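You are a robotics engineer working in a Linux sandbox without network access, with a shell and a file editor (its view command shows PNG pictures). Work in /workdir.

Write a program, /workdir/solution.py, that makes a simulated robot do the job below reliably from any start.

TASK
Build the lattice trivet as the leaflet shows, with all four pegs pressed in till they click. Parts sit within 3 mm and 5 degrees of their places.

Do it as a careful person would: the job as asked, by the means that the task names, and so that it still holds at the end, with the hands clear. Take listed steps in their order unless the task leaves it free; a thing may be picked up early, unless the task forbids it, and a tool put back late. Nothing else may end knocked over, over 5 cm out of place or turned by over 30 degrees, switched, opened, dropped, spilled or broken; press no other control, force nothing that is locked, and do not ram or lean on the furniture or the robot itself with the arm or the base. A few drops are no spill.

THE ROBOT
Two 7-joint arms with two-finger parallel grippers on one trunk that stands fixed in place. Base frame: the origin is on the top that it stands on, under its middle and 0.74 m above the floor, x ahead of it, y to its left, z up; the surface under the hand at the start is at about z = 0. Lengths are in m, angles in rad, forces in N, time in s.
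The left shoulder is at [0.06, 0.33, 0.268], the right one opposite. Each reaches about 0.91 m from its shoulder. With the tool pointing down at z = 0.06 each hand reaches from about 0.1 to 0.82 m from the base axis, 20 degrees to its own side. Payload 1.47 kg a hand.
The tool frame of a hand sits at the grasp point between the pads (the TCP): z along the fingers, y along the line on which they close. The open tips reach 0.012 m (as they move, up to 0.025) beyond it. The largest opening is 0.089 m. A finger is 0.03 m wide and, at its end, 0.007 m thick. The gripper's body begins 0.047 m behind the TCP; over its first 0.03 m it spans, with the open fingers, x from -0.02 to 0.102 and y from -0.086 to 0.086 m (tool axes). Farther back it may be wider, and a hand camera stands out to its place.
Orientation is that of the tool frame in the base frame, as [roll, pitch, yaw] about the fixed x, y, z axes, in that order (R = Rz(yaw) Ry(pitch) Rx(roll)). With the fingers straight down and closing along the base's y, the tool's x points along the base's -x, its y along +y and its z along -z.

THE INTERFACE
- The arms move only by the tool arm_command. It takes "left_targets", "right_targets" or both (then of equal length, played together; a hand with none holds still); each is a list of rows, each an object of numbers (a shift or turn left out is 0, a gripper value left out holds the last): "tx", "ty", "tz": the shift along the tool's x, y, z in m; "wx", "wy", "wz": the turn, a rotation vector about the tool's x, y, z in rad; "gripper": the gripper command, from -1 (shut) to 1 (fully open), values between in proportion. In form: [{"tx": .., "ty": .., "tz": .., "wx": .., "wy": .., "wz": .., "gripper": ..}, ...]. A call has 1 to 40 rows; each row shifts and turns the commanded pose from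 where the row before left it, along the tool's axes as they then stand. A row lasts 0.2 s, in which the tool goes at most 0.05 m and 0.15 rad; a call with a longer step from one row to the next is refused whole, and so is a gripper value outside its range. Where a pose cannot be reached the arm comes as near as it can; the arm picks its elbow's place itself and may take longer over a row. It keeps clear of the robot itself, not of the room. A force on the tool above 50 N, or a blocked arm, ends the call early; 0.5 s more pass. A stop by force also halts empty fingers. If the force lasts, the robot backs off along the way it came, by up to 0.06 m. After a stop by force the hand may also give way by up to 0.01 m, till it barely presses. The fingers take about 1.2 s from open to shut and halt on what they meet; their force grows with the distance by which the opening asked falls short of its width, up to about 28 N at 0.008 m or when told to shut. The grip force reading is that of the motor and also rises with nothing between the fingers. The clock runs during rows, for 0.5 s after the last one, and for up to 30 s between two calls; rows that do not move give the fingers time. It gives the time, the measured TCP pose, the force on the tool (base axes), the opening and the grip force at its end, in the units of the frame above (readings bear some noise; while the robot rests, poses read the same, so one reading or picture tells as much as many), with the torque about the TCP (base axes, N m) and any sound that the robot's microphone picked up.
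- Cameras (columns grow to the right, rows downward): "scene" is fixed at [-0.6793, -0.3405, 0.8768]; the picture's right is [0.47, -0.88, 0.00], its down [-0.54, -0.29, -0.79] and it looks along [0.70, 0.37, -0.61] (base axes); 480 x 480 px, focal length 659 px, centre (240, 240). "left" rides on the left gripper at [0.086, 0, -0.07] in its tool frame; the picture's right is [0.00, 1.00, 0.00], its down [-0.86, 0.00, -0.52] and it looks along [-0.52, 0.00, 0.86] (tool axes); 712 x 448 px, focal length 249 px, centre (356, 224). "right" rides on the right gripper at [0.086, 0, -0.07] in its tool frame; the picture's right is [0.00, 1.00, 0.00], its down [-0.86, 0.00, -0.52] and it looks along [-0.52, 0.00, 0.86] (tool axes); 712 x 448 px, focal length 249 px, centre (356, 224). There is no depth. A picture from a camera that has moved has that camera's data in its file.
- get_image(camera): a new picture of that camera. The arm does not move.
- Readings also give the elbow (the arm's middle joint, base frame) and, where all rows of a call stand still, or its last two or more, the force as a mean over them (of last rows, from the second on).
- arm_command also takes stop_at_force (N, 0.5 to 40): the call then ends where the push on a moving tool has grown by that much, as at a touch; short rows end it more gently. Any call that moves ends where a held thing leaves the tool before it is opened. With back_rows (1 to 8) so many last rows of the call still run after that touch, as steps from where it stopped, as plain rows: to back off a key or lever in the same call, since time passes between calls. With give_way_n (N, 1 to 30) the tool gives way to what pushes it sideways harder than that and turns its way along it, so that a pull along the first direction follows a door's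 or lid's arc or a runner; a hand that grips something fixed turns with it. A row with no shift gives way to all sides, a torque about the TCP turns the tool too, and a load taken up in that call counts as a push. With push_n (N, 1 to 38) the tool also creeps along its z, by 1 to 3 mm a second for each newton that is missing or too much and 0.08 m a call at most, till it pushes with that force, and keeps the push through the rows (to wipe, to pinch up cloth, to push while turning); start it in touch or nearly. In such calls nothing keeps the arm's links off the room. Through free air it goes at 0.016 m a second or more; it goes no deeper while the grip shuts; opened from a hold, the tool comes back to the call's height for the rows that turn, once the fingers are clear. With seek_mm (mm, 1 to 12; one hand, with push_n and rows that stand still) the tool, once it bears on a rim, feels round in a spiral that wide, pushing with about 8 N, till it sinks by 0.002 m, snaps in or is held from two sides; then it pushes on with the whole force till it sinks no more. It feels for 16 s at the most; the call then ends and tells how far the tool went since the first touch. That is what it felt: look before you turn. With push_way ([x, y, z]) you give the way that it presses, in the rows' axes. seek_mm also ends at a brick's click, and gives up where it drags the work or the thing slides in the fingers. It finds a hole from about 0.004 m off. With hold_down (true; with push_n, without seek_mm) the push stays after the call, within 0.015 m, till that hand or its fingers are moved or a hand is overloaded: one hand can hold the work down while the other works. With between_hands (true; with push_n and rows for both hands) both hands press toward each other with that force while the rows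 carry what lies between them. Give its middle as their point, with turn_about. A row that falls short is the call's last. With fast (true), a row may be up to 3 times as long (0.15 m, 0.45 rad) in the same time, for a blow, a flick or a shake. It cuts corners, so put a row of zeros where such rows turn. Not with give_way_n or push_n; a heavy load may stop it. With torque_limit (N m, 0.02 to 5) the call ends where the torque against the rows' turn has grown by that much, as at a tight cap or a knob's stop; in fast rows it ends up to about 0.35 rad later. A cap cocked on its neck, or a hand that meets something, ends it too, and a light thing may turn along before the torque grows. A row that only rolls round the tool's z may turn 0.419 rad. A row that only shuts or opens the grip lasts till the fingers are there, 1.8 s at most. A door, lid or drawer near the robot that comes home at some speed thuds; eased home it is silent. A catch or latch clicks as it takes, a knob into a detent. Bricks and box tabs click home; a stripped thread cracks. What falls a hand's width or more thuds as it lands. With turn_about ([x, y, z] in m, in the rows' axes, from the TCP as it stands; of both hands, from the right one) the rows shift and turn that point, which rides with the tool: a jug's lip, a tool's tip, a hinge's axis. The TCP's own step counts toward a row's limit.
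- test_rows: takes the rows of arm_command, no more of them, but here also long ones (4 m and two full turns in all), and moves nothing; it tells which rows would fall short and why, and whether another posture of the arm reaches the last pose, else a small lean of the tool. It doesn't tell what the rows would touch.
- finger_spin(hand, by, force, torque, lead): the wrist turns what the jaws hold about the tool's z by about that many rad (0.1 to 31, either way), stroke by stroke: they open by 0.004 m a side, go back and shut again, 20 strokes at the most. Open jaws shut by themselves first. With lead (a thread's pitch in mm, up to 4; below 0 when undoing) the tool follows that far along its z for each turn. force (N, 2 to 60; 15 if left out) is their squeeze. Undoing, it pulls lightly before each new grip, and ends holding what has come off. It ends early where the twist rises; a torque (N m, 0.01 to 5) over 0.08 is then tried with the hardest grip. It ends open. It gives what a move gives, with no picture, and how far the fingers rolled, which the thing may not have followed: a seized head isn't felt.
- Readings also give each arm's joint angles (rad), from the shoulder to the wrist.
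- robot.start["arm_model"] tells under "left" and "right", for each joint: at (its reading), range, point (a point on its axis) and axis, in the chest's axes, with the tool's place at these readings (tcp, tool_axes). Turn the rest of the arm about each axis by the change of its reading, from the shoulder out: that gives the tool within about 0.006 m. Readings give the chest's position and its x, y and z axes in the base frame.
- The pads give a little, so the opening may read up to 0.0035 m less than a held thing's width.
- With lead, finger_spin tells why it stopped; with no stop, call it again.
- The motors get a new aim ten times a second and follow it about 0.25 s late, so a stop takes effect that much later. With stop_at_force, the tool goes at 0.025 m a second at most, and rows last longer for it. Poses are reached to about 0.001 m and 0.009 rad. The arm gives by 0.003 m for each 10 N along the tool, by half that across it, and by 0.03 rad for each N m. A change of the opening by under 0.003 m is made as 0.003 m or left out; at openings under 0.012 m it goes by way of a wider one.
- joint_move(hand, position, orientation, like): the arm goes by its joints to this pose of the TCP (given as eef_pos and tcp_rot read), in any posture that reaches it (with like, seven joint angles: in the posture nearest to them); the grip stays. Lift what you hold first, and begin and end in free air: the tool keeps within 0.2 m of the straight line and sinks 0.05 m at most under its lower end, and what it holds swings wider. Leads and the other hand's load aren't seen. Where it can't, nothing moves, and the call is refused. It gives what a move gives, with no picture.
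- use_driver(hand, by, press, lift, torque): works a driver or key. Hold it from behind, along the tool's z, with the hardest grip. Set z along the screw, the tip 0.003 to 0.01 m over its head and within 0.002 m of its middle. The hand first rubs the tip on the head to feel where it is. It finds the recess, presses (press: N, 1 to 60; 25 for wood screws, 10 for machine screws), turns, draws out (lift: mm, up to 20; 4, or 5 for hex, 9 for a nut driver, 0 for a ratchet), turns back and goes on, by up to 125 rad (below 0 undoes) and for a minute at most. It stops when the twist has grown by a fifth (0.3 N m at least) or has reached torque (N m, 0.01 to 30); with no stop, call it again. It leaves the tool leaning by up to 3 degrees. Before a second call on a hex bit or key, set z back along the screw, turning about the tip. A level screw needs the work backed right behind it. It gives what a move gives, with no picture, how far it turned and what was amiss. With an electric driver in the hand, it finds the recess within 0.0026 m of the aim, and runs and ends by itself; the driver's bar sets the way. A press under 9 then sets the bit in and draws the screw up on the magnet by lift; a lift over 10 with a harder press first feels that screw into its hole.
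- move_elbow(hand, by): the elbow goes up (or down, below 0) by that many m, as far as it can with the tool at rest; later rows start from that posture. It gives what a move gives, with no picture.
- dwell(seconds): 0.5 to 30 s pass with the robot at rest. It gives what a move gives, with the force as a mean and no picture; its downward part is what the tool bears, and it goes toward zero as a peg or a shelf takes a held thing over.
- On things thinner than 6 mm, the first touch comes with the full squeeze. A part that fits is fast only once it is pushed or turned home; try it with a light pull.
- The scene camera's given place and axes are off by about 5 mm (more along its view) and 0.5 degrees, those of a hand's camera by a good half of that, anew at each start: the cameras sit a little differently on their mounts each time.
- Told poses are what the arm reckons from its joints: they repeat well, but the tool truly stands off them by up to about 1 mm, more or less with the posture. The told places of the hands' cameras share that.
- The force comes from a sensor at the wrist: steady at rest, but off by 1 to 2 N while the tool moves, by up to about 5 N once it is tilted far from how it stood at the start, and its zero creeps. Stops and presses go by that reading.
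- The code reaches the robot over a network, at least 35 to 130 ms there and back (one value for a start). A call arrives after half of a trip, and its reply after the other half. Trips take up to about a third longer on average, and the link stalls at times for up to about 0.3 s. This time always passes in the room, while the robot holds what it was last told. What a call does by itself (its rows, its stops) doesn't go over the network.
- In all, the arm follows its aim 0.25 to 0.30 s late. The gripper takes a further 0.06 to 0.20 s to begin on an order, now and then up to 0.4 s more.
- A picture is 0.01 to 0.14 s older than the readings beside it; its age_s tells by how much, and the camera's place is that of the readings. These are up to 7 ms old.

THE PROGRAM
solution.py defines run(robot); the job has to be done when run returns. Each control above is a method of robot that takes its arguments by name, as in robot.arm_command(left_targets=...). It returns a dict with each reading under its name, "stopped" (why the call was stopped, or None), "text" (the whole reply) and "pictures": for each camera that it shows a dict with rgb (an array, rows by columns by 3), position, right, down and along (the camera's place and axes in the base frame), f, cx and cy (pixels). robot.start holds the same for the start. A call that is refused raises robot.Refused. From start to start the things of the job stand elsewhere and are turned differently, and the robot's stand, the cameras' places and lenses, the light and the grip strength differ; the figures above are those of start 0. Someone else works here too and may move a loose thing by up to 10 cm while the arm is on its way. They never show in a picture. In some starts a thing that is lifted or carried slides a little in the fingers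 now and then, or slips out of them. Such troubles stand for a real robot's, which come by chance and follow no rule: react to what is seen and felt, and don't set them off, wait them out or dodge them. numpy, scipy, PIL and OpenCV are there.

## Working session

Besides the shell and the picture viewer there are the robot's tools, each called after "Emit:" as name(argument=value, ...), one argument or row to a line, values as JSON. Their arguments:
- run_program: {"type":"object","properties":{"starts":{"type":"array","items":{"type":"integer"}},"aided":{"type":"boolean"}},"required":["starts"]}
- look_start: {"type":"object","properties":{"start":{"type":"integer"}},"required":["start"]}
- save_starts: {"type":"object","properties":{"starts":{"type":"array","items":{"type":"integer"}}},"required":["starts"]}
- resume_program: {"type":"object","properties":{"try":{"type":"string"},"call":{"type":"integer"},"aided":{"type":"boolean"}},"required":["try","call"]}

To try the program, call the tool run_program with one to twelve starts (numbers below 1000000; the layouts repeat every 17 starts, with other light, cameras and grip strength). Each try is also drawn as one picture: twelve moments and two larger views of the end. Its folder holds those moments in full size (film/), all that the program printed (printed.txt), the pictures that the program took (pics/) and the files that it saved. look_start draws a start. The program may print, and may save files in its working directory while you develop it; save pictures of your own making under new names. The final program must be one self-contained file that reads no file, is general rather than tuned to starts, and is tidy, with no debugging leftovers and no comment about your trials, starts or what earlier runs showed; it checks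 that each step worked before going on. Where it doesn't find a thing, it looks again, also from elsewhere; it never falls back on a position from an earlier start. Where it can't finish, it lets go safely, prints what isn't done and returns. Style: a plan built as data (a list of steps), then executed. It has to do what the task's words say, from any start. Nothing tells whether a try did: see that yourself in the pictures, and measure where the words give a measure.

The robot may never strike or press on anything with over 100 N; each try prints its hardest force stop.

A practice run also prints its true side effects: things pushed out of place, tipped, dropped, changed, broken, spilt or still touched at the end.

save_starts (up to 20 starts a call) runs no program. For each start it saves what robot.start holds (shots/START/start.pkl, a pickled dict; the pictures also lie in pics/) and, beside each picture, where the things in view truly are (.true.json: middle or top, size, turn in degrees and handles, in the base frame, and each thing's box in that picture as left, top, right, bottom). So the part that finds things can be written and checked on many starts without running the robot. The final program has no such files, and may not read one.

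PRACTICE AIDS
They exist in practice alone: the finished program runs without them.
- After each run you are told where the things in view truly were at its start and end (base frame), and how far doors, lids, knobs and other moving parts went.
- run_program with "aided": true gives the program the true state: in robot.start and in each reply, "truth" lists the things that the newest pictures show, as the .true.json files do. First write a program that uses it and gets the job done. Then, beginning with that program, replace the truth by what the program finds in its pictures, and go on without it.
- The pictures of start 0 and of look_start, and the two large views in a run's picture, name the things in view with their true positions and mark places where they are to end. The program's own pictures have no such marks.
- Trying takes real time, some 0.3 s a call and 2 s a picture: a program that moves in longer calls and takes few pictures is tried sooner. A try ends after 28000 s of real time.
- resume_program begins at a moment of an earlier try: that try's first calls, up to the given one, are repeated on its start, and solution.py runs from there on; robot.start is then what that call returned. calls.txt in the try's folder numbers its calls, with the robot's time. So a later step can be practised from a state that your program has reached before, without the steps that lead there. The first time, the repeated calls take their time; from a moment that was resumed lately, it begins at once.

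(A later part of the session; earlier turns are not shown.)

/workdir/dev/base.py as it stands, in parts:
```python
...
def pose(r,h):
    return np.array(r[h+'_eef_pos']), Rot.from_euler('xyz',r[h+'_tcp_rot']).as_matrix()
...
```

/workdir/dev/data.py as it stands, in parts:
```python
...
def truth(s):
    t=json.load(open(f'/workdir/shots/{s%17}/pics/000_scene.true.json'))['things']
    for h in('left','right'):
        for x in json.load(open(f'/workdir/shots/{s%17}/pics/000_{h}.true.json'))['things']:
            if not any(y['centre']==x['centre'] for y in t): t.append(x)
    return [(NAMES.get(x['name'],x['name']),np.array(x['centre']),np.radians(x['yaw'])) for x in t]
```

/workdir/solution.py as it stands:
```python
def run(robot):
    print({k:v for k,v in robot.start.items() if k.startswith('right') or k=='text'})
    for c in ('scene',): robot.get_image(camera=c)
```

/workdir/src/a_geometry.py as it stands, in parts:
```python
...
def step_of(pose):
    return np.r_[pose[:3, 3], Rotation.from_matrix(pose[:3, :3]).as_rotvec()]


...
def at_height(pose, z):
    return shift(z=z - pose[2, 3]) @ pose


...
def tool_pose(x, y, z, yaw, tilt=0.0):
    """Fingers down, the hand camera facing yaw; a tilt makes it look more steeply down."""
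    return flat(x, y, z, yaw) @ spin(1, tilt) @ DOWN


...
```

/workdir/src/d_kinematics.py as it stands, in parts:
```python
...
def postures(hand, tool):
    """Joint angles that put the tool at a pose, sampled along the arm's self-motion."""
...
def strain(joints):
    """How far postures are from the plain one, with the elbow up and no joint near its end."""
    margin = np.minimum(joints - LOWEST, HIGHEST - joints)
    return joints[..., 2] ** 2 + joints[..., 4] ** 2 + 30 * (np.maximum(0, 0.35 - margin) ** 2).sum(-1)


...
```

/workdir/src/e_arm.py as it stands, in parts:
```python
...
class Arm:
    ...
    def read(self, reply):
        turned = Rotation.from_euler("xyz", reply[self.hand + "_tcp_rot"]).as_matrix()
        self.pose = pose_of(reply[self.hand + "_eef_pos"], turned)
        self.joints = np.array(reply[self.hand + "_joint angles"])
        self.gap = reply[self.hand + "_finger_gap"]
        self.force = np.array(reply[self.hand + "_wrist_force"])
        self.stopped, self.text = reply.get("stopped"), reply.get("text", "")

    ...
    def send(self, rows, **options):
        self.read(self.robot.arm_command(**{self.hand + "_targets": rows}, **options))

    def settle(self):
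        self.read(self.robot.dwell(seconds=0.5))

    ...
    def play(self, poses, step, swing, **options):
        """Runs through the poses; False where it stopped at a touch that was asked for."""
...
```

```bash
cd /workdir && cat src/e_arm.py src/f_job.py src/z_dev.py
```

```text
# ---------------------------------------------------------------- driving an arm

HIGH, LOW = 0.36, 0.08
PARK = {"left": tool_pose(0.25, 0.58, HIGH, 200 * DEG), "right": tool_pose(0.29, -0.3, HIGH, 215 * DEG)}
PLAY = np.repeat([0.6 * MM, 0.3 * DEG], 3)


class Trouble(Exception):
    """A step did not go as planned."""


class Arm:
    """One arm. Rows are steps from the commanded pose, so that pose (the aim) is kept track of."""

    def __init__(self, robot, hand):
        self.robot, self.hand = robot, hand
        self.read(robot.start)
        self.aim = self.pose
        picture = robot.start["pictures"][hand]
        axes = Rotation.from_matrix(np.column_stack([picture[axis] for axis in ("right", "down", "along")]))
        self.mount = inv(self.pose) @ pose_of(picture["position"], axes.as_matrix())

    def read(self, reply):
        turned = Rotation.from_euler("xyz", reply[self.hand + "_tcp_rot"]).as_matrix()
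        self.pose = pose_of(reply[self.hand + "_eef_pos"], turned)
        self.joints = np.array(reply[self.hand + "_joint angles"])
        self.gap = reply[self.hand + "_finger_gap"]
        self.force = np.array(reply[self.hand + "_wrist_force"])
        self.stopped, self.text = reply.get("stopped"), reply.get("text", "")

    @property
    def tips(self):
        """The height of the fingertips."""
        return apply(self.pose, np.array([0, 0, tip_reach(self.gap)]))[2]

    def rows(self, path):
        steps = [step_of(inv(one) @ two) for one, two in zip([self.aim] + path, path)]
        return [dict(zip(("tx", "ty", "tz", "wx", "wy", "wz"), map(float, step))) for step in steps]

    def send(self, rows, **options):
        self.read(self.robot.arm_command(**{self.hand + "_targets": rows}, **options))

    def settle(self):
        self.read(self.robot.dwell(seconds=0.5))

    def legs(self, poses):
        """The aim and the poses, without repeats."""
        poses = [self.aim, *poses]
        return poses[:1] + [two for one, two in zip(poses, poses[1:]) if not np.allclose(one, two, atol=2e-5)]

    def can(self, poses):
        """Whether the arm can follow these poses from its present posture."""
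        for step in (0.05, 0.1, 0.2, 0.4):
            rows = self.rows(between(self.legs(poses), step, 8 * step))
            if len(rows) <= 40:
                try:
                    return not rows or "every row is in reach" in self.robot.test_rows(**{self.hand + "_targets": rows})
                except self.robot.Refused:
                    break
        return False

    def play(self, poses, step, swing, **options):
        """Runs through the poses; False where it stopped at a touch that was asked for."""
        path = between(self.legs(poses), step, swing)
        for first in range(0, len(path), 40):
            part = path[first:first + 40]
            self.send(self.rows(part), **options)
            if self.stopped and "row's line" not in self.stopped:
                self.aim = self.pose
                raise Trouble(f"the {self.hand} arm {self.stopped}")
            if self.stopped:
                fine = between([self.aim] + part, 0.2 * MM if step < 0.01 else 2 * MM, 0.002)
                self.aim = min(fine, key=lambda pose: np.linalg.norm(step_of(inv(pose) @ self.pose) / PLAY))
                return False
            self.aim = part[-1]
        return True

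    def move(self, *poses, step=0.04):
        """Goes through the poses in free air and ends on the last one."""
        for _ in range(3):
            self.play(poses, step, 0.14)
            self.settle()
            off = step_of(inv(self.aim) @ self.pose)
            excess = off - off.clip(-PLAY, PLAY)
            self.aim = self.aim @ twist(off if (np.abs(off) > 4 * PLAY).any() else excess)
            if (np.abs(excess) < 0.2 * PLAY).all():
                return
            poses = poses[-1:]
        if (np.abs(off) > 5 * PLAY).any():
            raise Trouble(f"the {self.hand} arm fell short")

    def feel(self, *poses, force=3.0, step=2 * MM):
        """Goes slowly through the poses; True where it touched something on the way."""
        return not self.play(poses, step, 0.4 * DEG, stop_at_force=force)

    def rise(self, height):
        self.move(shift(z=height) @ self.aim)

    def grip(self, gap):
        self.send([{"gripper": float(np.clip(gap / 0.0444 - 1, -1, 1))}])

    def jump(self, pose, like):
        """Goes by the joints to a pose in free air; False where the robot finds no way."""
        turned = Rotation.from_matrix(pose[:3, :3]).as_euler("xyz")
        try:
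            self.read(self.robot.joint_move(hand=self.hand, position=pose[:3, 3].tolist(),
                                            orientation=turned.tolist(), like=like.tolist()))
        except self.robot.Refused:
            return False
        arrived = not self.stopped
        self.settle()
        self.aim = self.pose
        return arrived

    def look(self):
        picture = self.robot.get_image(camera=self.hand)["pictures"][self.hand]
        return View(picture, self.hand, self.pose, self.gap, self.mount)

    def open_air(self, pose):
        """A pose high above this one, moved out from the arm's base and the robot's post."""
        place = pose[:2, 3]
        for centre, radius in ((np.zeros(2), 0.22), (BASES[self.hand], 0.28)):
            place = centre + (place - centre) * max(1.0, radius / np.linalg.norm(place - centre))
        return tool_pose(*place, HIGH, yaw_of(pose @ DOWN))

    def drive(self, goal, leaflet, then=()):
        """Goes empty-handed to the goal by rows, on a way after which the further poses are in reach."""
        ways = [(cost + follow(self.hand, between([self.aim, *poses], 0.08, 0.5), self.joints)[1], poses)
                for cost, poses in routes(self.aim, goal, GRIPPER, leaflet, LOW) if cost < UNSAFE]
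        for _, poses in sorted(ways, key=lambda way: way[0])[:4]:
            if self.can([*poses, *then]):
                self.move(*poses)
                return True
        return False

    def travel(self, goal, leaflet, then=()):
        """As drive, changing the arm's posture high above the table where that is needed."""
        if self.drive(goal, leaflet, then):
            return True
        stage = goal if goal[2, 3] > HIGH - 0.02 else self.open_air(goal)
        track, _ = follow(self.hand, [goal] + between([goal, at_height(stage, goal[2, 3]), stage], 0.04, 0.3))
        if track is None or not (self.pose[2, 3] > HIGH - 0.02 or self.drive(self.open_air(self.aim), leaflet)):
            return False
        return self.jump(stage, track[-1]) and self.drive(goal, leaflet, then)


# ---------------------------------------------------------------- the job

VIEWPOINTS = {"left": [(0.38, 0.42, 180, 20), (0.38, 0.31, 180, 20), (0.30, 0.12, 150, 20)],
              "right": [(0.27, -0.19, 180, 20), (0.27, -0.08, 180, 20), (0.21, -0.04, 240, 0)]}
KIT = {"dark": 4, "pale": 4, "keeper": 2, "block": 1}
# How far the fingertips reach down a part's sides. They must stay above the lattice, whose cells are too small.
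GRIP_DEPTH = {"dark": 13 * MM, "pale": 6 * MM, "keeper": 5 * MM, "peg": 9 * MM}
GRIP_OFFSETS = {0: 0.0, -32 * MM: 0.4, -62 * MM: 0.9, 32 * MM: 1.3, 62 * MM: 2.0}
CARRY = 45 * MM
TURN_STEP = 0.5 * DEG
IN_HAND = np.array([1 * MM, 2 * MM, 0.5 * MM, 0.3 * DEG, 0.4 * DEG, 1.5 * DEG])
IN_FRAME = np.array([3 * MM, 3 * MM, 5 * MM, 1 * DEG, 3 * DEG, 3 * DEG])


@dataclass
class Carry:
    """A way to bring a part to its slot: the part and the slot are turned so that the grip suits both."""
    arm: Arm
    source: Thing
    part: Thing
    slot: np.ndarray
    grip: np.ndarray
    way: list


class Job:
    def __init__(self, robot):
        self.arms = {hand: Arm(robot, hand) for hand in HANDS}
        self.frame = self.leaflet = None
        self.views, self.loose, self.placed = [], [], []

    # ------------------------------------------------------------ looking

    def built(self):
        """The frame and what sits in it, in the base frame."""
        return [self.frame] + [Thing(part.kind, self.frame.pose @ part.pose) for part in self.placed]

    def take_turn(self, arm):
        """Parks the other arm, out of this one's way."""
        for other in self.arms.values():
            if other is not arm and not np.allclose(other.aim, PARK[other.hand], atol=0.02):
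                if not other.travel(PARK[other.hand], self.leaflet):
                    raise Trouble(f"the {other.hand} arm cannot make room")

    def overview(self, arm, swing=0.0):
        self.take_turn(arm)
        return [arm.look() for x, y, yaw, tilt in VIEWPOINTS[arm.hand]
                if arm.travel(tool_pose(x, y, HIGH, yaw * DEG + swing, tilt * DEG), self.leaflet)]

    def see_frame(self, view, in_hand=()):
        share, frame = locate(self.frame, view, [*self.built()[1:], *in_hand])
        if share < 0.6:
            raise Trouble("the frame is not where it was")
        self.frame = frame

    def raise_hands(self):
        for arm in self.arms.values():
            arm.move(at_height(arm.aim, HIGH))
            arm.grip(22 * MM)

    def find_frame(self):
        for swing, arm in itertools.product((0, 0.7, -0.7), self.arms.values()):
            self.views += self.overview(arm, swing)
            self.leaflet = self.leaflet or find_leaflet(self.views)
            for self.frame in find_wood(self.views, {"frame": 1}):
                return
        raise Trouble("the frame is not to be seen")

    def calibrate(self, hand):
        """Measures the camera's mounting on the frame, and its height by touching the table inside it."""
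        arm, views = self.arms[hand], []
        self.take_turn(arm)
        x, y = self.frame.pose[:2, 3]
        home = np.arctan2(*(BASES[hand] - (x, y))[::-1])
        for swing in (-80, 80, 0):
            if arm.travel(tool_pose(x, y, 0.14, home + swing * DEG), self.leaflet):
                views.append(arm.look())
                self.see_frame(views[-1])
        if len(views) < 2:
            raise Trouble(f"the {hand} hand cannot look at the frame")
        arm.mount = true_mount(arm.mount, self.frame, views)
        views[-1].remount(arm.mount)
        self.frame = fit(self.frame, views[-1:], COARSE[2:] + FINE, AFLOAT)
        arm.move(at_height(arm.aim, tip_reach(arm.gap) + 12 * MM))
        touched = arm.feel(shift(z=-20 * MM) @ arm.aim, force=2.0)
        arm.settle()
        error = arm.tips - self.frame.pose[2, 3]
        note("touch", hand, touched, error, arm.force, step_of(arm.mount) * 1e3)
        arm.move(at_height(arm.aim, 0.14))
        if not touched or abs(error) > 5 * MM:
            raise Trouble("the table is not felt where it is seen")
        arm.mount = inv(views[-1].tool) @ shift(z=error) @ views[-1].camera
        self.views += views
        for view in self.views:
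            view.remount(self.arms[view.hand].mount)

    def missing(self):
        counts = {kind: count - sum(thing.kind == kind for thing in self.loose + self.placed)
                  for kind, count in KIT.items()}
        return {kind: count for kind, count in counts.items() if count > 0}

    def take_stock(self, views):
        """Adds the missing parts that the views show to the loose ones."""
        found = find_wood(views, self.missing(), self.built() + [t for t in self.loose if t.kind != "peg"])
        self.loose += found
        for block in [thing for thing in found if thing.kind == "block"]:
            self.loose += [Thing("peg", block.pose @ shift(x * MM, 0, 4 * MM)) for x in (-75, -25, 25, 75)]
        note("found", [(t.kind, *np.round(t.pose[:2, 3], 3)) for t in found], self.leaflet is not None, self.missing())

    def find_parts(self):
        self.views += self.overview(self.arms["right"])
        self.leaflet = find_leaflet(self.views) or self.leaflet
        self.take_stock(self.views)

    def recover(self):
        """Clears the hands and looks at the table anew."""
        for arm in self.arms.values():
            if arm.pose[2, 3] < 0.2:
                arm.grip(30 * MM)
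                arm.move(at_height(arm.aim, 0.14))
                arm.look()
                arm.grip(22 * MM)
        views = self.overview(self.arms["left"]) + self.overview(self.arms["right"])
        for self.frame in find_wood(views, {"frame": 1}):
            note("frame", self.frame.pose[:2, 3] * 1e3)
        self.loose = []
        self.take_stock(views)

    # ------------------------------------------------------------ fetching

    def carries(self, kind, slot):
        """Ways to bring one of the loose parts of this kind to the slot, the easiest first."""
        shape = SHAPES[kind]
        turns = np.arange(0, 360, 60 if kind == "peg" else 180) * DEG
        offsets = {0: 0.0} if kind == "peg" else GRIP_OFFSETS
        height = shape.size[2] - GRIP_DEPTH[kind] + tip_reach(shape.size[1])
        source = min((thing for thing in self.loose if thing.kind == kind), key=lambda t: apart(t.pose, self.frame.pose))
        found = []
        for offset, one, two in itertools.product(offsets, turns, turns):
            grip = shift(offset, 0, height) @ DOWN
            part, seat = Thing(kind, source.pose @ spin(2, one)), slot @ spin(2, two)
            points = np.vstack([GRIPPER, apply(inv(grip), grid_in(shape.bounds, 50 * MM))])
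            ends = [part.pose @ grip, self.frame.pose @ seat @ grip]
            room = room_along(ends, GRIPPER, self.leaflet)
            start, goal = (at_height(end, CARRY + height) for end in ends)
            if room < 0:
                continue
            for cost, way in routes(start, goal, points, self.leaflet)[:3]:
                for arm in self.arms.values():
                    effort = follow(arm.hand, ends[:1] + between([ends[0], *way, ends[1]], 0.08, 0.5))[1]
                    effort += cost + crowding(room) + offsets[offset] + apart(arm.pose, start) + arm.pose[2, 3]
                    found.append((effort, Carry(arm, source, part, seat, grip, way)))
        found.sort(key=lambda entry: entry[0])
        note("plan", kind, [(round(e, 1), c.arm.hand[0], round(c.grip[0, 3] * 1e3)) for e, c in found[:4]])
        return [carry for effort, carry in found[:14] if effort < 3 * UNSAFE]

    def reach_part(self, kind, slot):
        """Brings a hand over a part that it can carry to the slot."""
        for carry in self.carries(kind, slot):
            arm = carry.arm
            self.take_turn(arm)
            further = [carry.part.pose @ carry.grip, *carry.way, self.frame.pose @ carry.slot @ carry.grip]
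            if arm.travel(carry.way[0], self.leaflet, further):
                return carry
            note("cannot", arm.hand)
        raise Trouble("no hand can carry the part")

    def pick(self, carry):
        """Takes the part and lifts it; gives its pose in the tool's frame."""
        arm, shape = carry.arm, carry.part.shape
        width = shape.size[1]
        arm.grip(width + 14 * MM)
        view = arm.look()
        if carry.part.kind == "peg":
            block = [thing for thing in self.loose if thing.kind == "block"][0]
            share, seen = locate(block, view, [thing for thing in self.loose if thing.kind == "peg"])
            part = Thing("peg", seen.pose @ inv(block.pose) @ carry.part.pose)
            part = fit(part, [view], FINE, ON_TABLE * (0.1, 0.1, 0.3, 1, 1, 0.01), [seen])
            share = support(part, view, [seen])[0]
        else:
            share, part = locate(carry.part, view)
            part = fit(part, [view], FINE[1:], AFLOAT * (1, 1, 1, 0.2, 0.2, 1))
        note("see", part.kind, share, step_of(inv(carry.part.pose) @ part.pose) * 1e3, part.pose[2, 3] * 1e3)
        if share < 0.55:
            raise Trouble("the part is not where it was")
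        tool = flat(*part.pose[:3, 3], yaw_of(part.pose)) @ carry.grip
        arm.move(at_height(tool, arm.aim[2, 3]), shift(z=GRIP_DEPTH[part.kind] + 6 * MM) @ tool)
        if arm.feel(tool, force=4.0, step=4 * MM):
            arm.rise(CARRY)
            raise Trouble("the fingers met something beside the part")
        arm.settle()
        held = inv(arm.pose) @ part.pose
        held = shift(y=-held[1, 3]) @ held
        arm.grip(0)
        note("grip", arm.gap * 1e3, step_of(inv(tool) @ arm.pose) * 1e3)
        if abs(arm.gap - width) > 4 * MM:
            raise Trouble("the fingers did not close on the part")
        self.loose = [thing for thing in self.loose if thing is not carry.source]
        arm.move(at_height(arm.aim, carry.way[0][2, 3]), step=0.015)
        return self.see_held(arm, arm.look(), part.kind, held)

    def see_held(self, arm, view, kind, held):
        part = fit(Thing(kind, arm.pose @ held), [view], FINE, IN_HAND)
        note("held", support(part, view), step_of(inv(arm.pose @ held) @ part.pose) * 1e3)
        return inv(arm.pose) @ part.pose

    # ------------------------------------------------------------ placing

    def line_up(self, carry, held, aim_at):
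        """Brings the held part to a pose given relative to its slot, by sight; gives the tool's pose and the hold."""
        arm, kind = carry.arm, carry.part.kind
        for _ in range(2):
            view = arm.look()
            held = self.see_held(arm, view, kind, held)
            in_hand = [Thing(kind, arm.pose @ held)]
            before = self.frame.pose
            self.see_frame(view, in_hand)
            self.frame = fit(self.frame, [view], FINE[1:], AFLOAT * (1, 1, 1, 0.3, 0.3, 1), self.built()[1:] + in_hand)
            note("frame", support(self.frame, view, self.built()[1:] + in_hand), step_of(inv(before) @ self.frame.pose) * 1e3)
            tool = self.frame.pose @ carry.slot @ aim_at @ inv(held)
            arm.move(at_height(tool, arm.aim[2, 3]), tool, step=0.015)
        note("lined", step_of(inv(self.frame.pose @ carry.slot @ aim_at) @ arm.pose @ held) * 1e3)
        return tool, held

    def lower_slat(self, carry, held):
        """Dips the near end into its pocket; levelling then slides it to the pocket's back, so the far end clears."""
        arm, kind = carry.arm, carry.part.kind
        rim, tilt = (TOP, 4 * DEG) if kind == "dark" else (LOW_WALL, 2.5 * DEG)
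        level, held = self.line_up(carry, held, shift(-1.2 * MM, 0, TOP - FLOOR + 5 * MM))
        level = pose_of(np.r_[arm.pose[:2, 3], 0], level[:3, :3])
        near_end = apply(held, carry.part.shape.bounds[0] * (1, 0, 0))

        def dipped(angle, depth):
            tool = level @ spin(1, -angle)
            return shift(z=self.frame.pose[2, 3] + rim - depth - apply(tool, near_end)[2]) @ tool

        for _ in range(3):
            arm.move(dipped(tilt, -3 * MM), step=0.015)
            aside = (inv(self.frame.pose @ carry.slot) @ arm.pose @ held)[1, 3]
            note("tilted", step_of(inv(self.frame.pose @ carry.slot) @ arm.pose @ held) * 1e3)
            roll = np.round(aside / held[2, 3] / TURN_STEP) * TURN_STEP
            if abs(aside) < 0.2 * MM:
                break
            level = level @ spin(0, roll)
        for goal in [dipped(tilt, 3 * MM), dipped(0, 3 * MM)] + [dipped(0, rim - FLOOR - 0.5 * MM)] * (kind == "dark"):
            for force in (4, 9):
                touched = arm.feel(goal, force=force)
                note("entered", touched, arm.force, step_of(inv(self.frame.pose @ carry.slot) @ arm.pose @ held) * 1e3)
                if not touched:
                    break
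            else:
                break
        arm.settle()
        self.see_held(arm, arm.look(), kind, held)

    def lower_keeper(self, carry, held):
        """Comes down just outside the high walls' ends, then moves in against them."""
        arm = carry.arm
        outward = np.sign(carry.slot[1, 3] * carry.slot[1, 1])
        tool, held = self.line_up(carry, held, shift(0, outward * 1.3 * MM, 15 * MM))
        low = shift(z=self.frame.pose[2, 3] + TOP + 0.8 * MM - arm.tips) @ at_height(tool, arm.pose[2, 3])
        inward = -outward * 1.5 * MM * (self.frame.pose @ carry.slot)[:3, 1]
        touched = arm.feel(low, shift(*inward) @ low)
        note("entered", touched, arm.force, step_of(inv(self.frame.pose @ carry.slot) @ arm.pose @ held) * 1e3)

    def lower_peg(self, carry, held):
        arm = carry.arm
        tool, held = self.line_up(carry, held, shift(z=24 * MM))
        touched = arm.feel(shift(z=-24 * MM) @ tool, force=6)
        note("entered", touched, arm.force, step_of(inv(self.frame.pose @ carry.slot) @ arm.pose @ held) * 1e3, arm.text[:300])

    def press_home(self, carry):
        arm, shape = carry.arm, carry.part.shape
        seat = self.frame.pose @ carry.slot
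        top = seat[2, 3] + shape.size[2]
        arm.grip(shape.size[1] + 8 * MM)
        arm.rise(top + 20 * MM - arm.tips)
        arm.grip(0)
        if carry.part.kind == "peg":
            for force in (10, 20, 30, 40):
                touched = arm.feel(shift(z=top - 15 * MM - arm.tips) @ arm.aim, force=force)
                note("press", touched, (arm.tips - top) * 1e3, arm.force, arm.text[-200:])
        else:
            touched = arm.feel(shift(z=top - 5 * MM - arm.tips) @ arm.aim, force=6)
            note("press", touched, (arm.tips - top) * 1e3, arm.force)
        arm.move(at_height(arm.aim, LOW))
        arm.grip(22 * MM)
        view = arm.look()
        self.see_frame(view, [Thing(carry.part.kind, seat)])
        seat = self.frame.pose @ carry.slot
        part = fit(Thing(carry.part.kind, seat), [view], FINE, IN_FRAME, self.built())
        note("seated", support(part, view, self.built()), step_of(inv(seat) @ part.pose) * 1e3)
        self.placed.append(Thing(part.kind, carry.slot))

    def install(self, kind, slot):
        carry = self.reach_part(kind, slot)
        held = self.pick(carry)
        carry.arm.move(*carry.way[1:])
        {"keeper": self.lower_keeper, "peg": self.lower_peg}.get(kind, self.lower_slat)(carry, held)
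        self.press_home(carry)


PLAN = [
    ("raise the hands", Job.raise_hands, ()),
    ("find the frame", Job.find_frame, ()),
    *[(f"calibrate the {hand} hand", Job.calibrate, (hand,)) for hand in HANDS],
    ("find the parts", Job.find_parts, ()),
    *[(f"lay dark slat {i + 1}", Job.install, ("dark", flat(0, y * MM, FLOOR, 0))) for i, y in enumerate(LANES)],
    *[(f"lay pale slat {i + 1}", Job.install, ("pale", flat(x * MM, 0, FLOOR, np.pi / 2))) for i, x in enumerate(LANES)],
    *[(f"lay keeper {i + 1}", Job.install, ("keeper", flat(0, y * MM, LOW_WALL, 0))) for i, y in enumerate((-HOLE, HOLE))],
    *[(f"press in peg {i + 1}", Job.install, ("peg", flat(x * MM, y * MM, TOP - 18 * MM, 0)))
      for i, (y, x) in enumerate(itertools.product((-HOLE, HOLE), repeat=2))],
]


def run(robot):
    job = Job(robot)
    for name, action, arguments in PLAN:
        note("STEP", name)
        for attempt in range(3):
            try:
                action(job, *arguments)
                break
            except Trouble as trouble:
                note("TROUBLE", trouble)
                job.recover()
        else:
            return


# ---- development only
import pickle, time, traceback
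np.set_printoptions(precision=2, suppress=True, linewidth=200, legacy='1.25')
_LOG, _VIEWS, _FITS = [], [], {}
def note(*a):
    _LOG.append(f"[{len(_VIEWS)}|{_CALLS[0]}] " + " ".join(f"{x:.4g}" if isinstance(x, float) else str(tuple(round(v, 2) for v in x)) if isinstance(x, tuple) else str(x) for x in a))
_CALLS = [0]
class _Spy:
    def __init__(s, r): s._r = r; s.truth = None
    def __getattr__(s, k):
        f = getattr(s._r, k)
        if k in ('start', 'Refused'): return f
        def g(**kw):
            _CALLS[0] += 1
            r = f(**kw)
            if k == 'get_image': s.pic = r['pictures'][kw['camera']]; s.truth = r.get('truth')
            elif k != 'test_rows':
                x = {a: b for a, b in r.items() if not a.startswith(('left', 'right', 'chest', 'stop')) and a not in ('time', 'stopped', 'text', 'pictures', 'truth')}
                if x or (r.get('stopped') and 'stop_at_force' not in kw): note('   !', k, (r.get('stopped') or '')[:110], x or '')
            elif 'every row is in reach' not in r: note('   test', r['text'][-170:])
            return r
        return g
_look, _fit, _run = Arm.look, fit, run
def _l(s):
    v = _look(s); v.n = len(_VIEWS)
    _VIEWS.append(dict(pic=s.robot.pic, truth=s.robot.truth, tool=s.pose, gap=s.gap, hand=s.hand, mount=s.mount)); return v
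Arm.look = _l
def fit(thing, views, *a, **k):
    t = _fit(thing, views, *a, **k)
    for v in views: _FITS.setdefault(v.n, {})[t.kind] = (thing.pose, t.pose)
    return t
def run(robot):
    t0 = time.time()
    try: _run(_Spy(robot))
    except Exception: note(traceback.format_exc()); print(traceback.format_exc()[-300:])
    open('log.txt', 'w').write("\n".join(_LOG) + "\n"); pickle.dump((_VIEWS, _FITS), open('views.pkl', 'wb'))
    print('real', round(time.time() - t0), 'views', len(_VIEWS))
```

```bash
cd /workdir && cat dev/ed.py dev/ld.py dev/v.py dev/data.py; ls dev runs; cat runs/013*/log.txt | cut -c1-200; cat runs/013*/calls.txt | cut -c1-160 | tail -30
```

```text
def sub(path,*pairs):
    p='/workdir/src/'+path; s=open(p).read()
    for a,b in zip(pairs[::2],pairs[1::2]):
        assert s.count(a)==1,(path,a,s.count(a)); s=s.replace(a,b)
    open(p,'w').write(s)
def span(path,a,b,new):
    p='/workdir/src/'+path; s=open(p).read(); i=s.index(a); j=s.index(b,i+1) if b else len(s)
    open(p,'w').write(s[:i]+new+s[j:])
import sys,glob; sys.path.insert(0,'/workdir/dev')
for _f in sorted(glob.glob('/workdir/src/[a-y]_*.py')): exec(compile(open(_f).read(),_f,'exec'))
from data import *
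import time
np.set_printoptions(precision=2,suppress=True,linewidth=170)
def mkview(d):
    h=d['hand']; r=d['read']
    return View(d['pic'],pose_of(r[h+'_eef_pos'],Rotation.from_euler('xyz',r[h+'_tcp_rot']).as_matrix()),r[h+'_finger_gap'])
def draw(view,things=(),k=1,mask=False,gain=1.3,others=True):
    im=np.clip(view.rgb*gain,0,255).astype(np.uint8)
    if mask: im[~view.clear]=im[~view.clear]//2+np.array([0,0,110],np.uint8)
    im=cv2.resize(im,None,fx=k,fy=k,interpolation=cv2.INTER_CUBIC)
    for t in things:
        _,px,_=view.edges(t,[o for o in things if o is not t] if others else [])
        for u,v in np.rint((px+0.5)*k-0.5).astype(int): im[v,u]=(0,255,0)
    return im[::-1,::-1]
def mont(ims,n=2,path='/workdir/dev/z.png'):
    ims=[np.dstack([i]*3) if i.ndim==2 else i for i in ims]
    while len(ims)%n: ims.append(ims[0]*0)
    cv2.imwrite(path,np.vstack([np.hstack(ims[i:i+n]) for i in range(0,len(ims),n)])[...,::-1])
def note(*a): print(*a)
class Run:
    def __init__(s,d):
        d=sorted(glob.glob(f'/workdir/runs/{d}*'))[-1]; s.V,s.F=pickle.load(open(d+'/views.pkl','rb'))
    def view(s,i):
        d=s.V[i]; return View(d['pic'],d['hand'],d['tool'],d['gap'],d['mount'])
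    def things(s,i,k=1): return [Thing(a,b[k]) for a,b in s.F.get(i,{}).items()]
from ld import *
R=Run(sys.argv[1]); ids=[int(a) for a in sys.argv[2].split(',')]
k=int(sys.argv[3]) if len(sys.argv)>3 else 1
ims=[draw(R.view(i),R.things(i) if len(sys.argv)<6 else (),k=k,gain=1.4) for i in ids]
if len(sys.argv)>4:
    x0,y0,x1,y1=[int(a)*k for a in sys.argv[4].split(',')]; ims=[i[y0:y1,x0:x1] for i in ims]
mont(ims,n=min(len(ims),max(1,1500//ims[0].shape[1])))
import glob,pickle,json,numpy as np
NAMES={'trivet frame':'frame','dark slat':'dark','pale slat':'pale','keeper bar':'keeper','black peg':'peg','peg block':'block','lattice trivet leaflet':'leaflet'}
def sets():
    return sorted(glob.glob('/workdir/runs/00[78]_start*/shots.pkl'),key=lambda p:int(p.split('start')[1].split('/')[0]))
def truth(s):
    t=json.load(open(f'/workdir/shots/{s%17}/pics/000_scene.true.json'))['things']
    for h in('left','right'):
        for x in json.load(open(f'/workdir/shots/{s%17}/pics/000_{h}.true.json'))['things']:
            if not any(y['centre']==x['centre'] for y in t): t.append(x)
    return [(NAMES.get(x['name'],x['name']),np.array(x['centre']),np.radians(x['yaw'])) for x in t]
dev:
base.py
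col.py
core.py
data.py
ed.py
exp1.py
exp2.py
fit0.py
ik.py
kin0.py
ld.py
lefts.png
m1.pkl
m1.py
m2.py
m3.py
mont.py
rights.png
scenes0.png
scenes1.png
show.py
survey_old.py
t1.py
t2.py
t3.py
t4.py
t5.py
t6.py
t7.py
up.py
v.py
v004.png
v006.png
v008.png
v011.png
v013.png
v015.png
v018.png
v020.png
v022.png
v025.png
v028.png
v031.png
z.png

runs:
002_start3
003_start0
004_start0
005_start0
006_start0
007_start12
007_start4
007_start9
008_start0
008_start1
008_start2
008_start3
008_start5
008_start6
008_start7
009_start9
010_start0
011_start1
012_start1
013_start1
014_start1
[0|0] STEP raise the hands
[0|6] STEP find the frame
[3|23] STEP calibrate the left hand
[6|43] touch left True 6.155e-05 [-0.1  0.3  0.8] [  86.66    0.94  -70.18 -423.36 -423.68 1530.17]
[6|45] STEP calibrate the right hand
[9|64] touch right True 0.0001968 [ 0.2 -0.3  0.1] [  88.32   -2.47  -69.77 -423.35 -426.24 1530.78]
[9|66] STEP find the parts
[9|68]    ! arm_command stopped in row 14 (right hand): the arm was blocked (forearm on something outside); the commanded pose is now  {'the right forearm leant on something, up to 112 N': '', 'hardes
[9|68] TROUBLE the right arm stopped in row 14 (right hand): the arm was blocked (forearm on something outside); the commanded pose is now the measured one
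[9|70]    ! arm_command stopped in row 3 (right hand): the arm was blocked (forearm on something outside); the commanded pose is now t {'the right forearm leant on something, up to 45 N': '', 'hardest
[9|70] Traceback (most recent call last):
  File "solution.py", line 1115, in run
    action(job, *arguments)
    ~~~~~~^^^^^^^^^^^^^^^^^
  File "solution.py", line 904, in find_parts
    self.views += self.overview(self.arms["right"])
                  ~~~~~~~~~~~~~^^^^^^^^^^^^^^^^^^^^
  File "solution.py", line 841, in overview
    if arm.travel(tool_pose(x, y, HIGH, yaw * DEG + swing, tilt * DEG), self.leaflet)]
       ~~~~~~~~~~^^^^^^^^^^^^^^^^^^^^^^^^^^^^^^^^^^^^^^^^^^^^^^^^^^^^^^^^^^^^^^^^^^^^
  File "solution.py", line 785, in travel
    if self.drive(goal, leaflet, then):
       ~~~~~~~~~~^^^^^^^^^^^^^^^^^^^^^
  File "solution.py", line 779, in drive
    self.move(*poses)
    ~~~~~~~~~^^^^^^^^
  File "solution.py", line 728, in move
    self.play(poses, step, 0.14)
    ~~~~~~~~~^^^^^^^^^^^^^^^^^^^
  File "solution.py", line 717, in play
    raise Trouble(f"the {self.hand} arm {self.stopped}")
<run_path>.Trouble: the right arm stopped in row 14 (right hand): the arm was blocked (forearm on something outside); the commanded pose is now the measured one

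During handling of the above exception, another exception occurred:

Traceback (most recent call last):
  File "solution.py", line 1157, in run
    try: _run(_Spy(robot))
         ~~~~^^^^^^^^^^^^^
  File "solution.py", line 1119, in run
    job.recover()
    ~~~~~~~~~~~^^
  File "solution.py", line 916, in recover
    views = self.overview(self.arms["left"]) + self.overview(self.arms["right"])
            ~~~~~~~~~~~~~^^^^^^^^^^^^^^^^^^^
  File "solution.py", line 839, in overview
    self.take_turn(arm)
    ~~~~~~~~~~~~~~^^^^^
  File "solution.py", line 835, in take_turn
    if not other.travel(PARK[other.hand], self.leaflet):
           ~~~~~~~~~~~~^^^^^^^^^^^^^^^^^^^^^^^^^^^^^^^^
  File "solution.py", line 785, in travel
    if self.drive(goal, leaflet, then):
       ~~~~~~~~~~^^^^^^^^^^^^^^^^^^^^^
  File "solution.py", line 779, in drive
    self.move(*poses)
    ~~~~~~~~~^^^^^^^^
  File "solution.py", line 728, in move
    self.play(poses, step, 0.14)
    ~~~~~~~~~^^^^^^^^^^^^^^^^^^^
  File "solution.py", line 717, in play
    raise Trouble(f"the {self.hand} arm {self.stopped}")
<run_path>.Trouble: the right arm stopped in row 3 (right hand): the arm was blocked (forearm on something outside); the commanded pose is now the measured one

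41 51.5 s dwell
42 53.7 s arm_command
43 54.8 s dwell
44 56.0 s arm_command
45 57.1 s dwell
46 57.3 s test_rows
47 61.6 s arm_command
48 62.7 s dwell
49 62.8 s test_rows
50 67.3 s arm_command
51 68.3 s dwell
52 68.5 s get_image
53 68.7 s test_rows
54 73.3 s arm_command
55 74.4 s dwell
56 74.5 s get_image
57 74.7 s test_rows
58 77.3 s arm_command
59 78.4 s dwell
60 78.5 s get_image
61 80.2 s arm_command
62 81.3 s dwell
63 83.5 s arm_command
64 84.6 s dwell
65 85.8 s arm_command
66 86.9 s dwell
67 87.1 s test_rows
68 90.4 s arm_command
69 90.5 s test_rows
70 92.4 s arm_command
```

View /workdir/start0/pics/000_scene.png

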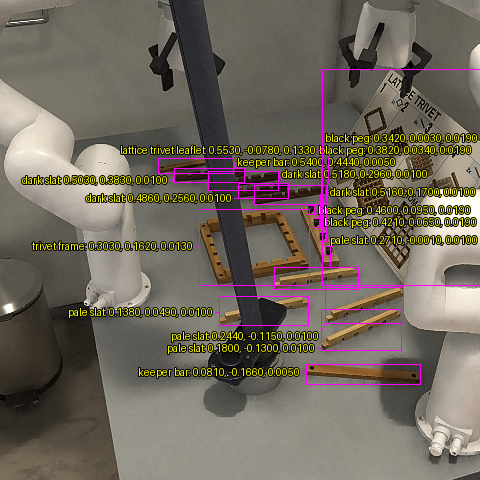

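```bash
cd /workdir && cat > dev/lay.py <<'EOF'
from ld import *
for s in range(17):
    T=truth(s); out=[]
    for k in ('frame','leaflet','block'):
        for n,c,y in T:
            if n==k: out.append(f"{k[:2]}({c[0]:.2f},{c[1]:.2f},{np.degrees(y):.0f})")
    out.append('K'+''.join(f"({c[0]:.2f},{c[1]:.2f})" for n,c,y in T if n=='keeper'))
    out.append('D'+''.join(f"({c[0]:.2f},{c[1]:.2f})" for n,c,y in T if n=='dark'))
    out.append('P'+''.join(f"({c[0]:.2f},{c[1]:.2f})" for n,c,y in T if n=='pale'))
    print(s,' '.join(out))
EOF
cd dev && python lay.py; cat ../runs/014*/printed.txt | cut -c1-300 | head -20
```

```text
0 fr(0.30,0.16,-138) le(0.55,-0.08,-135) K(0.54,0.44)(0.08,-0.17) D(0.52,0.17)(0.49,0.26)(0.52,0.30)(0.50,0.38) P(0.27,-0.00)(0.14,0.05)(0.24,-0.12)(0.18,-0.13)
1 fr(0.27,0.17,-147) le(0.55,-0.01,-132) K(0.53,0.45)(0.10,-0.14) D(0.30,0.33)(0.49,0.23)(0.48,0.33)(0.48,0.40) P(0.18,0.06)(0.24,-0.05)(0.08,0.08)(0.17,-0.10)
2 fr(0.26,0.12,-121) le(0.53,-0.13,-133) K(0.61,0.28)(-0.01,-0.13) D(0.44,0.16)(0.36,0.31)(0.50,0.23)(0.41,0.38) P(0.17,-0.01)(0.14,-0.05)(0.12,-0.10)(0.09,-0.13)
3 fr(0.26,0.10,-146) le(0.56,-0.08,-136) K(0.54,0.36)(0.04,-0.15) D(0.41,0.18)(0.42,0.26)(0.47,0.27)(0.52,0.28) P(0.20,-0.04)(0.16,-0.08)(0.15,-0.12)(0.09,-0.12)
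4 fr(0.28,0.10,-118) le(0.56,-0.06,-133) K(0.59,0.33)(0.10,-0.22) D(0.39,0.22)(0.43,0.25)(0.44,0.30)(0.46,0.34) P(0.18,-0.01)(0.19,-0.09)(0.12,-0.09)(0.11,-0.13)
5 fr(0.31,0.17,-125) le(0.55,-0.08,-136) K(0.55,0.40)(0.10,-0.15) D(0.44,0.24)(0.41,0.32)(0.46,0.34)(0.52,0.34) P(0.21,0.04)(0.20,-0.04)(0.20,-0.11)(0.13,-0.08)
6 fr(0.26,0.12,-143) le(0.50,-0.16,-138) K(0.50,0.35)(0.08,-0.20) D(0.41,0.18)(0.44,0.23)(0.53,0.18)(0.50,0.28) P(0.16,0.03)(0.11,-0.01)(0.13,-0.10)(0.09,-0.11)
7 fr(0.32,0.13,-141) le(0.50,-0.14,-130) K(0.51,0.46)(0.07,-0.16) D(0.42,0.25)(0.46,0.27)(0.47,0.31)(0.61,0.28) P(0.15,0.07)(0.21,-0.05)(0.15,-0.05)(0.14,-0.11)
8 fr(0.27,0.09,-122) le(0.52,-0.15,-135) K(0.64,0.25)(0.06,-0.22) D(0.33,0.25)(0.41,0.27)(0.49,0.25)(0.54,0.26) P(0.17,-0.02)(0.15,-0.05)(0.12,-0.09)(0.10,-0.16)
9 fr(0.26,0.11,-127) le(0.55,-0.09,-140) K(0.58,0.34)(-0.01,-0.10) D(0.34,0.24)(0.48,0.18)(0.46,0.26)(0.45,0.35) P(0.18,-0.01)(0.15,-0.04)(0.12,-0.10)(0.09,-0.12)
10 fr(0.30,0.10,-123) le(0.55,-0.08,-138) K(0.59,0.29)(0.09,-0.18) D(0.40,0.20)(0.45,0.21)(0.50,0.23)(0.56,0.25) P(0.21,-0.02)(0.15,-0.02)(0.14,-0.08)(0.14,-0.14)
11 fr(0.30,0.15,-136) le(0.57,-0.06,-138) K(0.60,0.36)(0.16,-0.17) D(0.41,0.25)(0.39,0.34)(0.55,0.21)(0.53,0.32) P(0.20,0.06)(0.22,-0.04)(0.18,-0.07)(0.13,-0.07)
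12 fr(0.21,0.19,-90) le(0.51,0.23,-88) K(0.13,0.57)(0.11,-0.15) D(0.23,0.35)(0.20,0.43)(0.17,0.47)(0.19,0.50) P(0.20,0.06)(0.20,0.02)(0.18,-0.02)(0.17,-0.07)
13 fr(0.27,0.16,-124) le(0.53,-0.05,-131) K(0.52,0.46)(0.14,-0.16) D(0.39,0.27)(0.36,0.35)(0.45,0.35)(0.45,0.41) P(0.15,0.08)(0.16,0.00)(0.11,0.00)(0.15,-0.10)
14 fr(0.30,0.15,-150) bl(0.49,0.09,-131) K(0.59,0.40)(0.09,-0.18) D(0.41,0.25)(0.42,0.30)(0.52,0.28)(0.61,0.28) P(0.24,0.02)(0.18,-0.01)(0.09,0.03)(0.19,-0.14)
15 fr(0.30,0.09,-123) le(0.57,-0.05,-136) K(0.55,0.35)(0.04,-0.16) D(0.43,0.17)(0.42,0.24)(0.47,0.27)(0.50,0.29) P(0.19,-0.02)(0.14,-0.05)(0.15,-0.13)(0.09,-0.12)
16 fr(0.29,0.13,-142) bl(0.36,-0.04,-127) K(0.55,0.44)(0.18,-0.18) D(0.45,0.20)(0.50,0.23)(0.53,0.26)(0.56,0.33) P(0.21,0.02)(0.19,-0.03)(0.14,-0.03)(0.14,-0.08)
{'text': "time: 90.4\nleft_eef_pos: [0.2503, 0.5795, 0.36]\nleft_tcp_rot: [-3.142, 0.002, 0.347]\nleft_wrist_force: [0.2, -0.2, 0.3]\nleft_wrist_torque: [0.02, 0.02, 0.0]\nleft_finger_gap: 0.0219\nleft_gripper_force: 0.0\nleft_joint angles: [0.187, -0.815, -0.675, 2.131, -0.476, 1.689, -0.028]\nleft
```

```bash
cd /workdir && cat src/[a-e]_*.py > solution.py && cat >> solution.py <<'EOF'
np.set_printoptions(precision=2, suppress=True, linewidth=200, legacy='1.25')
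def run(robot):
    L=[]
    arms={h:Arm(robot,h) for h in HANDS}
    def t(a): return a.text.split('\n')[0]
    def jm(a,pose,tag='',like=None):
        J=postures(a.hand,pose); q=J[strain(J).argmin()] if like is None else like
        q0=a.joints
        turned = Rotation.from_matrix(pose[:3, :3]).as_euler("xyz")
        try: r=robot.joint_move(hand=a.hand,position=pose[:3,3].tolist(),orientation=turned.tolist(),like=q.tolist())
        except robot.Refused as e: L.append(f'{tag} refused {e}'); return
        a.read(r); off0=step_of(inv(pose)@a.pose)*1e3; tt=t(a); extra=[l for l in r['text'].split('\n') if not l.startswith(('left','right','chest','time'))]
        a.settle(); a.aim=pose
        L.append(f"{tag} {tt} dq {np.abs(q-q0).max():.2f} like {q} got {a.joints} off {off0} {step_of(inv(pose)@a.pose)*1e3} {extra}")
    def rows(a,tag,*poses,step=0.04):
        a.play(poses,step,0.14); a.settle()
        L.append(f"{tag} {t(a)} {a.joints} off {step_of(inv(a.aim)@a.pose)*1e3}")
    l,r=arms['left'],arms['right']
    jm(l,PARK['left'],'parkL')
    jm(r,tool_pose(0.3,-0.1,0.36,200*DEG),'hi')
    for i in range(2):
        r.send([{'tx':0}]*20); L.append(f"zero {t(r)} {r.joints}")
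    jm(r,tool_pose(0.2,-0.08,0.14,220*DEG),'mid')
    jm(r,tool_pose(0.2,-0.08,0.14,230*DEG),'small')
    jm(r,tool_pose(0.2,-0.06,0.14,230*DEG),'small')
    r.send([{'tx':0}]*20); L.append(f"zero {t(r)} {r.joints}")
    rows(r,'down',at_height(r.aim,0.08),step=0.004)
    rows(r,'up',at_height(r.aim,0.14),step=0.004)
    for k in range(1,5): rows(r,'out',tool_pose(0.2+0.02*k,-0.06+0.055*k,0.14,(230-15*k)*DEG))
    r.send([{'tx':0}]*20); L.append(f"zero {t(r)} {r.joints}")
    r.read(robot.move_elbow(hand='right',by=0.2)); L.append(f"elbow {t(r)} {r.joints} {step_of(inv(r.aim)@r.pose)*1e3}")
    jm(r,tool_pose(0.28,0.16,0.14,170*DEG),'same')
    jm(r,tool_pose(0.2,-0.06,0.14,230*DEG),'back')
    J=postures('right',r.aim); q=J[((J[:,2]+0.6)**2+J[:,4]**2*0.1).argmin()]
    jm(r,r.aim,'swivel',q)
    r.send([{'tx':0}]*20); L.append(f"zero {t(r)} {r.joints}")
    rows(r,'down',at_height(r.aim,0.08),step=0.004)
    open('log.txt','w').write('\n'.join(L))
EOF
```

```text
(no output)
```

Emit:
run_program(
  starts=[1],
)

```text
start 1: the program ran to its end; ended at 72 s after 36 calls; force stops 0; side effects: none; picture: runs/015_start1/film.png
truly, at the start (base frame, m): trivet frame middle [0.267, 0.173, 0.013], turned -147.0 degrees; dark slat middle [0.304, 0.328, 0.01], turned -47.0 degrees; pale slat middle [0.181, 0.056, 0.01], turned -42.0 degrees; dark slat middle [0.491, 0.228, 0.01], turned -60.0 degrees; pale slat middle [0.236, -0.053, 0.01], turned -47.0 degrees; dark slat middle [0.476, 0.334, 0.01], turned -45.0 degrees; pale slat middle [0.083, 0.083, 0.01], turned -34.0 degrees; dark slat middle [0.484, 0.395, 0.01], turned -39.0 degrees; pale slat middle [0.168, -0.095, 0.01], turned -49.0 degrees; keeper bar middle [0.528, 0.45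, 0.005], turned -44.0 degrees; keeper bar middle [0.098, -0.144, 0.005], turned -68.0 degrees; black peg middle [0.461, 0.123, 0.019], turned -141.0 degrees; black peg middle [0.421, 0.092, 0.019], turned -141.0 degrees; black peg middle [0.382, 0.06, 0.019], turned -141.0 degrees; black peg middle [0.343, 0.029, 0.019], turned -141.0 degrees; lattice trivet leaflet middle [0.551, -0.005, 0.133], turned -132.0 degrees
truly, at the end (base frame, m): trivet frame middle [0.267, 0.173, 0.013], turned -147.0 degrees; dark slat middle [0.304, 0.328, 0.01], turned -47.0 degrees; pale slat middle [0.181, 0.056, 0.01], turned -42.0 degrees; dark slat middle [0.491, 0.228, 0.01], turned -60.0 degrees; pale slat middle [0.236, -0.053, 0.01], turned -47.0 degrees; dark slat middle [0.476, 0.334, 0.01], turned -45.0 degrees; pale slat middle [0.083, 0.083, 0.01], turned -34.0 degrees; dark slat middle [0.484, 0.395, 0.01], turned -39.0 degrees; pale slat middle [0.168, -0.095, 0.01], turned -49.0 degrees; keeper bar middle [0.528, 0.45, 0.005], turned -44.0 degrees; keeper bar middle [0.098, -0.144, 0.005], turned -68.0 degrees; black peg middle [0.461, 0.123, 0.019], turned -141.0 degrees; black peg middle [0.421, 0.092, 0.019], turned -141.0 degrees; black peg middle [0.382, 0.06, 0.019], turned -141.0 degrees; black peg middle [0.343, 0.029, 0.019], turned -141.0 degrees; peg block middle [0.402, 0.076, 0.009], turned -141.0 degrees
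```

```bash
cd /workdir && cat $(ls -d runs/* | tail -1)/log.txt | cut -c1-330
```

```text
parkL time: 4.5 dq 3.29 like [-0.9  -0.55 -0.01  2.17 -0.01  1.52 -0.56] got [-0.86 -0.55 -0.04  2.17 -0.02  1.52 -0.55] off [-0.7   0.17 -0.6  -0.41  2.    0.07] [-0.51  0.24 -0.5  -0.41 -0.    0.07] []
hi time: 9.5 dq 2.81 like [ 0.76 -0.49  0.    2.12  0.    1.51  0.41] got [ 0.72 -0.49  0.03  2.12  0.01  1.5   0.4 ] off [-0.4  -0.36  0.4  -0.59  2.    0.07] [-0.09 -0.35  0.3  -1.59  2.   -1.93] []
zero time: 15.2 [ 0.73 -0.49  0.03  2.12  0.01  1.5   0.4 ]
zero time: 19.9 [ 0.73 -0.49  0.03  2.12  0.01  1.5   0.4 ]
mid time: 21.4 dq 0.67 like [ 1.09 -0.53 -0.03  2.8  -0.02  0.87  0.38] got [ 1.05 -0.53  0.01  2.79  0.01  0.87  0.36] off [ 0.29  0.12 -0.1  -0.59 -0.    0.13] [ 0.29  0.12 -0.1   1.59  0.    0.13] []
small time: 23.5 dq 0.17 like [ 1.06 -0.53 -0.    2.8  -0.    0.87  0.19] got [ 1.08 -0.53 -0.02  2.79 -0.01  0.87  0.2 ] off [ 0.29 -0.12 -0.1   1.59  0.    3.66] [ 0.36 -0.04 -0.1   1.59  0.    3.66] []
small time: 25.5 dq 0.07 like [ 1.11 -0.45 -0.01  2.74 -0.01  0.85  0.23] got [ 1.1  -0.45 -0.    2.74  0.    0.85  0.22] off [ 0.54 -0.45  0.4  -0.59 -0.    3.66] [ 0.15 -0.13  0.5   1.59  0.    5.66] []
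zero time: 31.2 [ 1.1  -0.45 -0.    2.74  0.    0.85  0.22]
down time: 35.9 [ 1.09 -0.28  0.01  2.82  0.01  0.61  0.22] off [-0.32  0.4   0.    1.59  0.    5.66]
up time: 40.6 [ 1.08 -0.45  0.01  2.74  0.01  0.85  0.21] off [-0.27  0.62  0.2   1.59  0.    3.66]
out time: 42.8 [ 1.03 -0.23  0.08  2.56  0.03  0.82  0.48] off [-0.25 -0.17  0.7   0.4  -5.   -2.13]
out time: 45.0 [ 1.01 -0.04  0.12  2.36  0.01  0.82  0.78] off [ 0.25  0.2   0.4  -0.59  1.    0.07]
out time: 47.1 [ 1.01  0.14  0.13  2.14 -0.02  0.87  1.07] off [ 0.32 -0.17 -0.4  -1.59 -1.    1.27]
out time: 49.2 [ 1.11  0.32  0.04  1.9  -0.01  0.93  1.33] off [ 0.16 -0.23  0.2  -1.6  -4.   -5.54]
zero time: 53.8 [ 1.11  0.32  0.04  1.9  -0.01  0.93  1.33]
elbow time: 54.7 [ 1.11  0.32  0.04  1.9  -0.01  0.93  1.33] [ 0.24 -0.35  0.2  -1.6  -4.   -5.54]
same time: 55.6 dq 0.06 like [ 1.17  0.31 -0.02  1.9   0.01  0.93  1.32] got [ 1.11  0.32  0.04  1.9  -0.01  0.93  1.33] off [ 0.26 -0.25  0.2  -1.6  -4.   -5.54] [ 0.24 -0.35  0.2  -1.6  -4.   -5.54] []
back time: 58.7 dq 1.10 like [ 1.11 -0.45 -0.01  2.74 -0.01  0.85  0.23] got [ 1.11 -0.45 -0.02  2.74 -0.01  0.85  0.24] off [-0.42 -0.04 -0.1  -1.6   4.    3.67] [-0.35 -0.1  -0.1  -1.6   2.    5.67] []
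swivel time: 61.2 dq 0.53 like [ 1.63 -0.52 -0.55  2.73 -0.34  0.89  0.49] got [ 1.57 -0.5  -0.49  2.73 -0.3   0.88  0.46] off [-0.29  0.12  0.4  -3.59 -0.    1.66] [-0.22  0.05  0.2  -3.59  2.    1.67] []
zero time: 66.9 [ 1.57 -0.5  -0.49  2.73 -0.3   0.88  0.46]
down time: 71.6 [ 1.58 -0.32 -0.54  2.81 -0.28  0.63  0.43] off [ 0.47  0.25  0.3  -3.59  2.    1.67]
```

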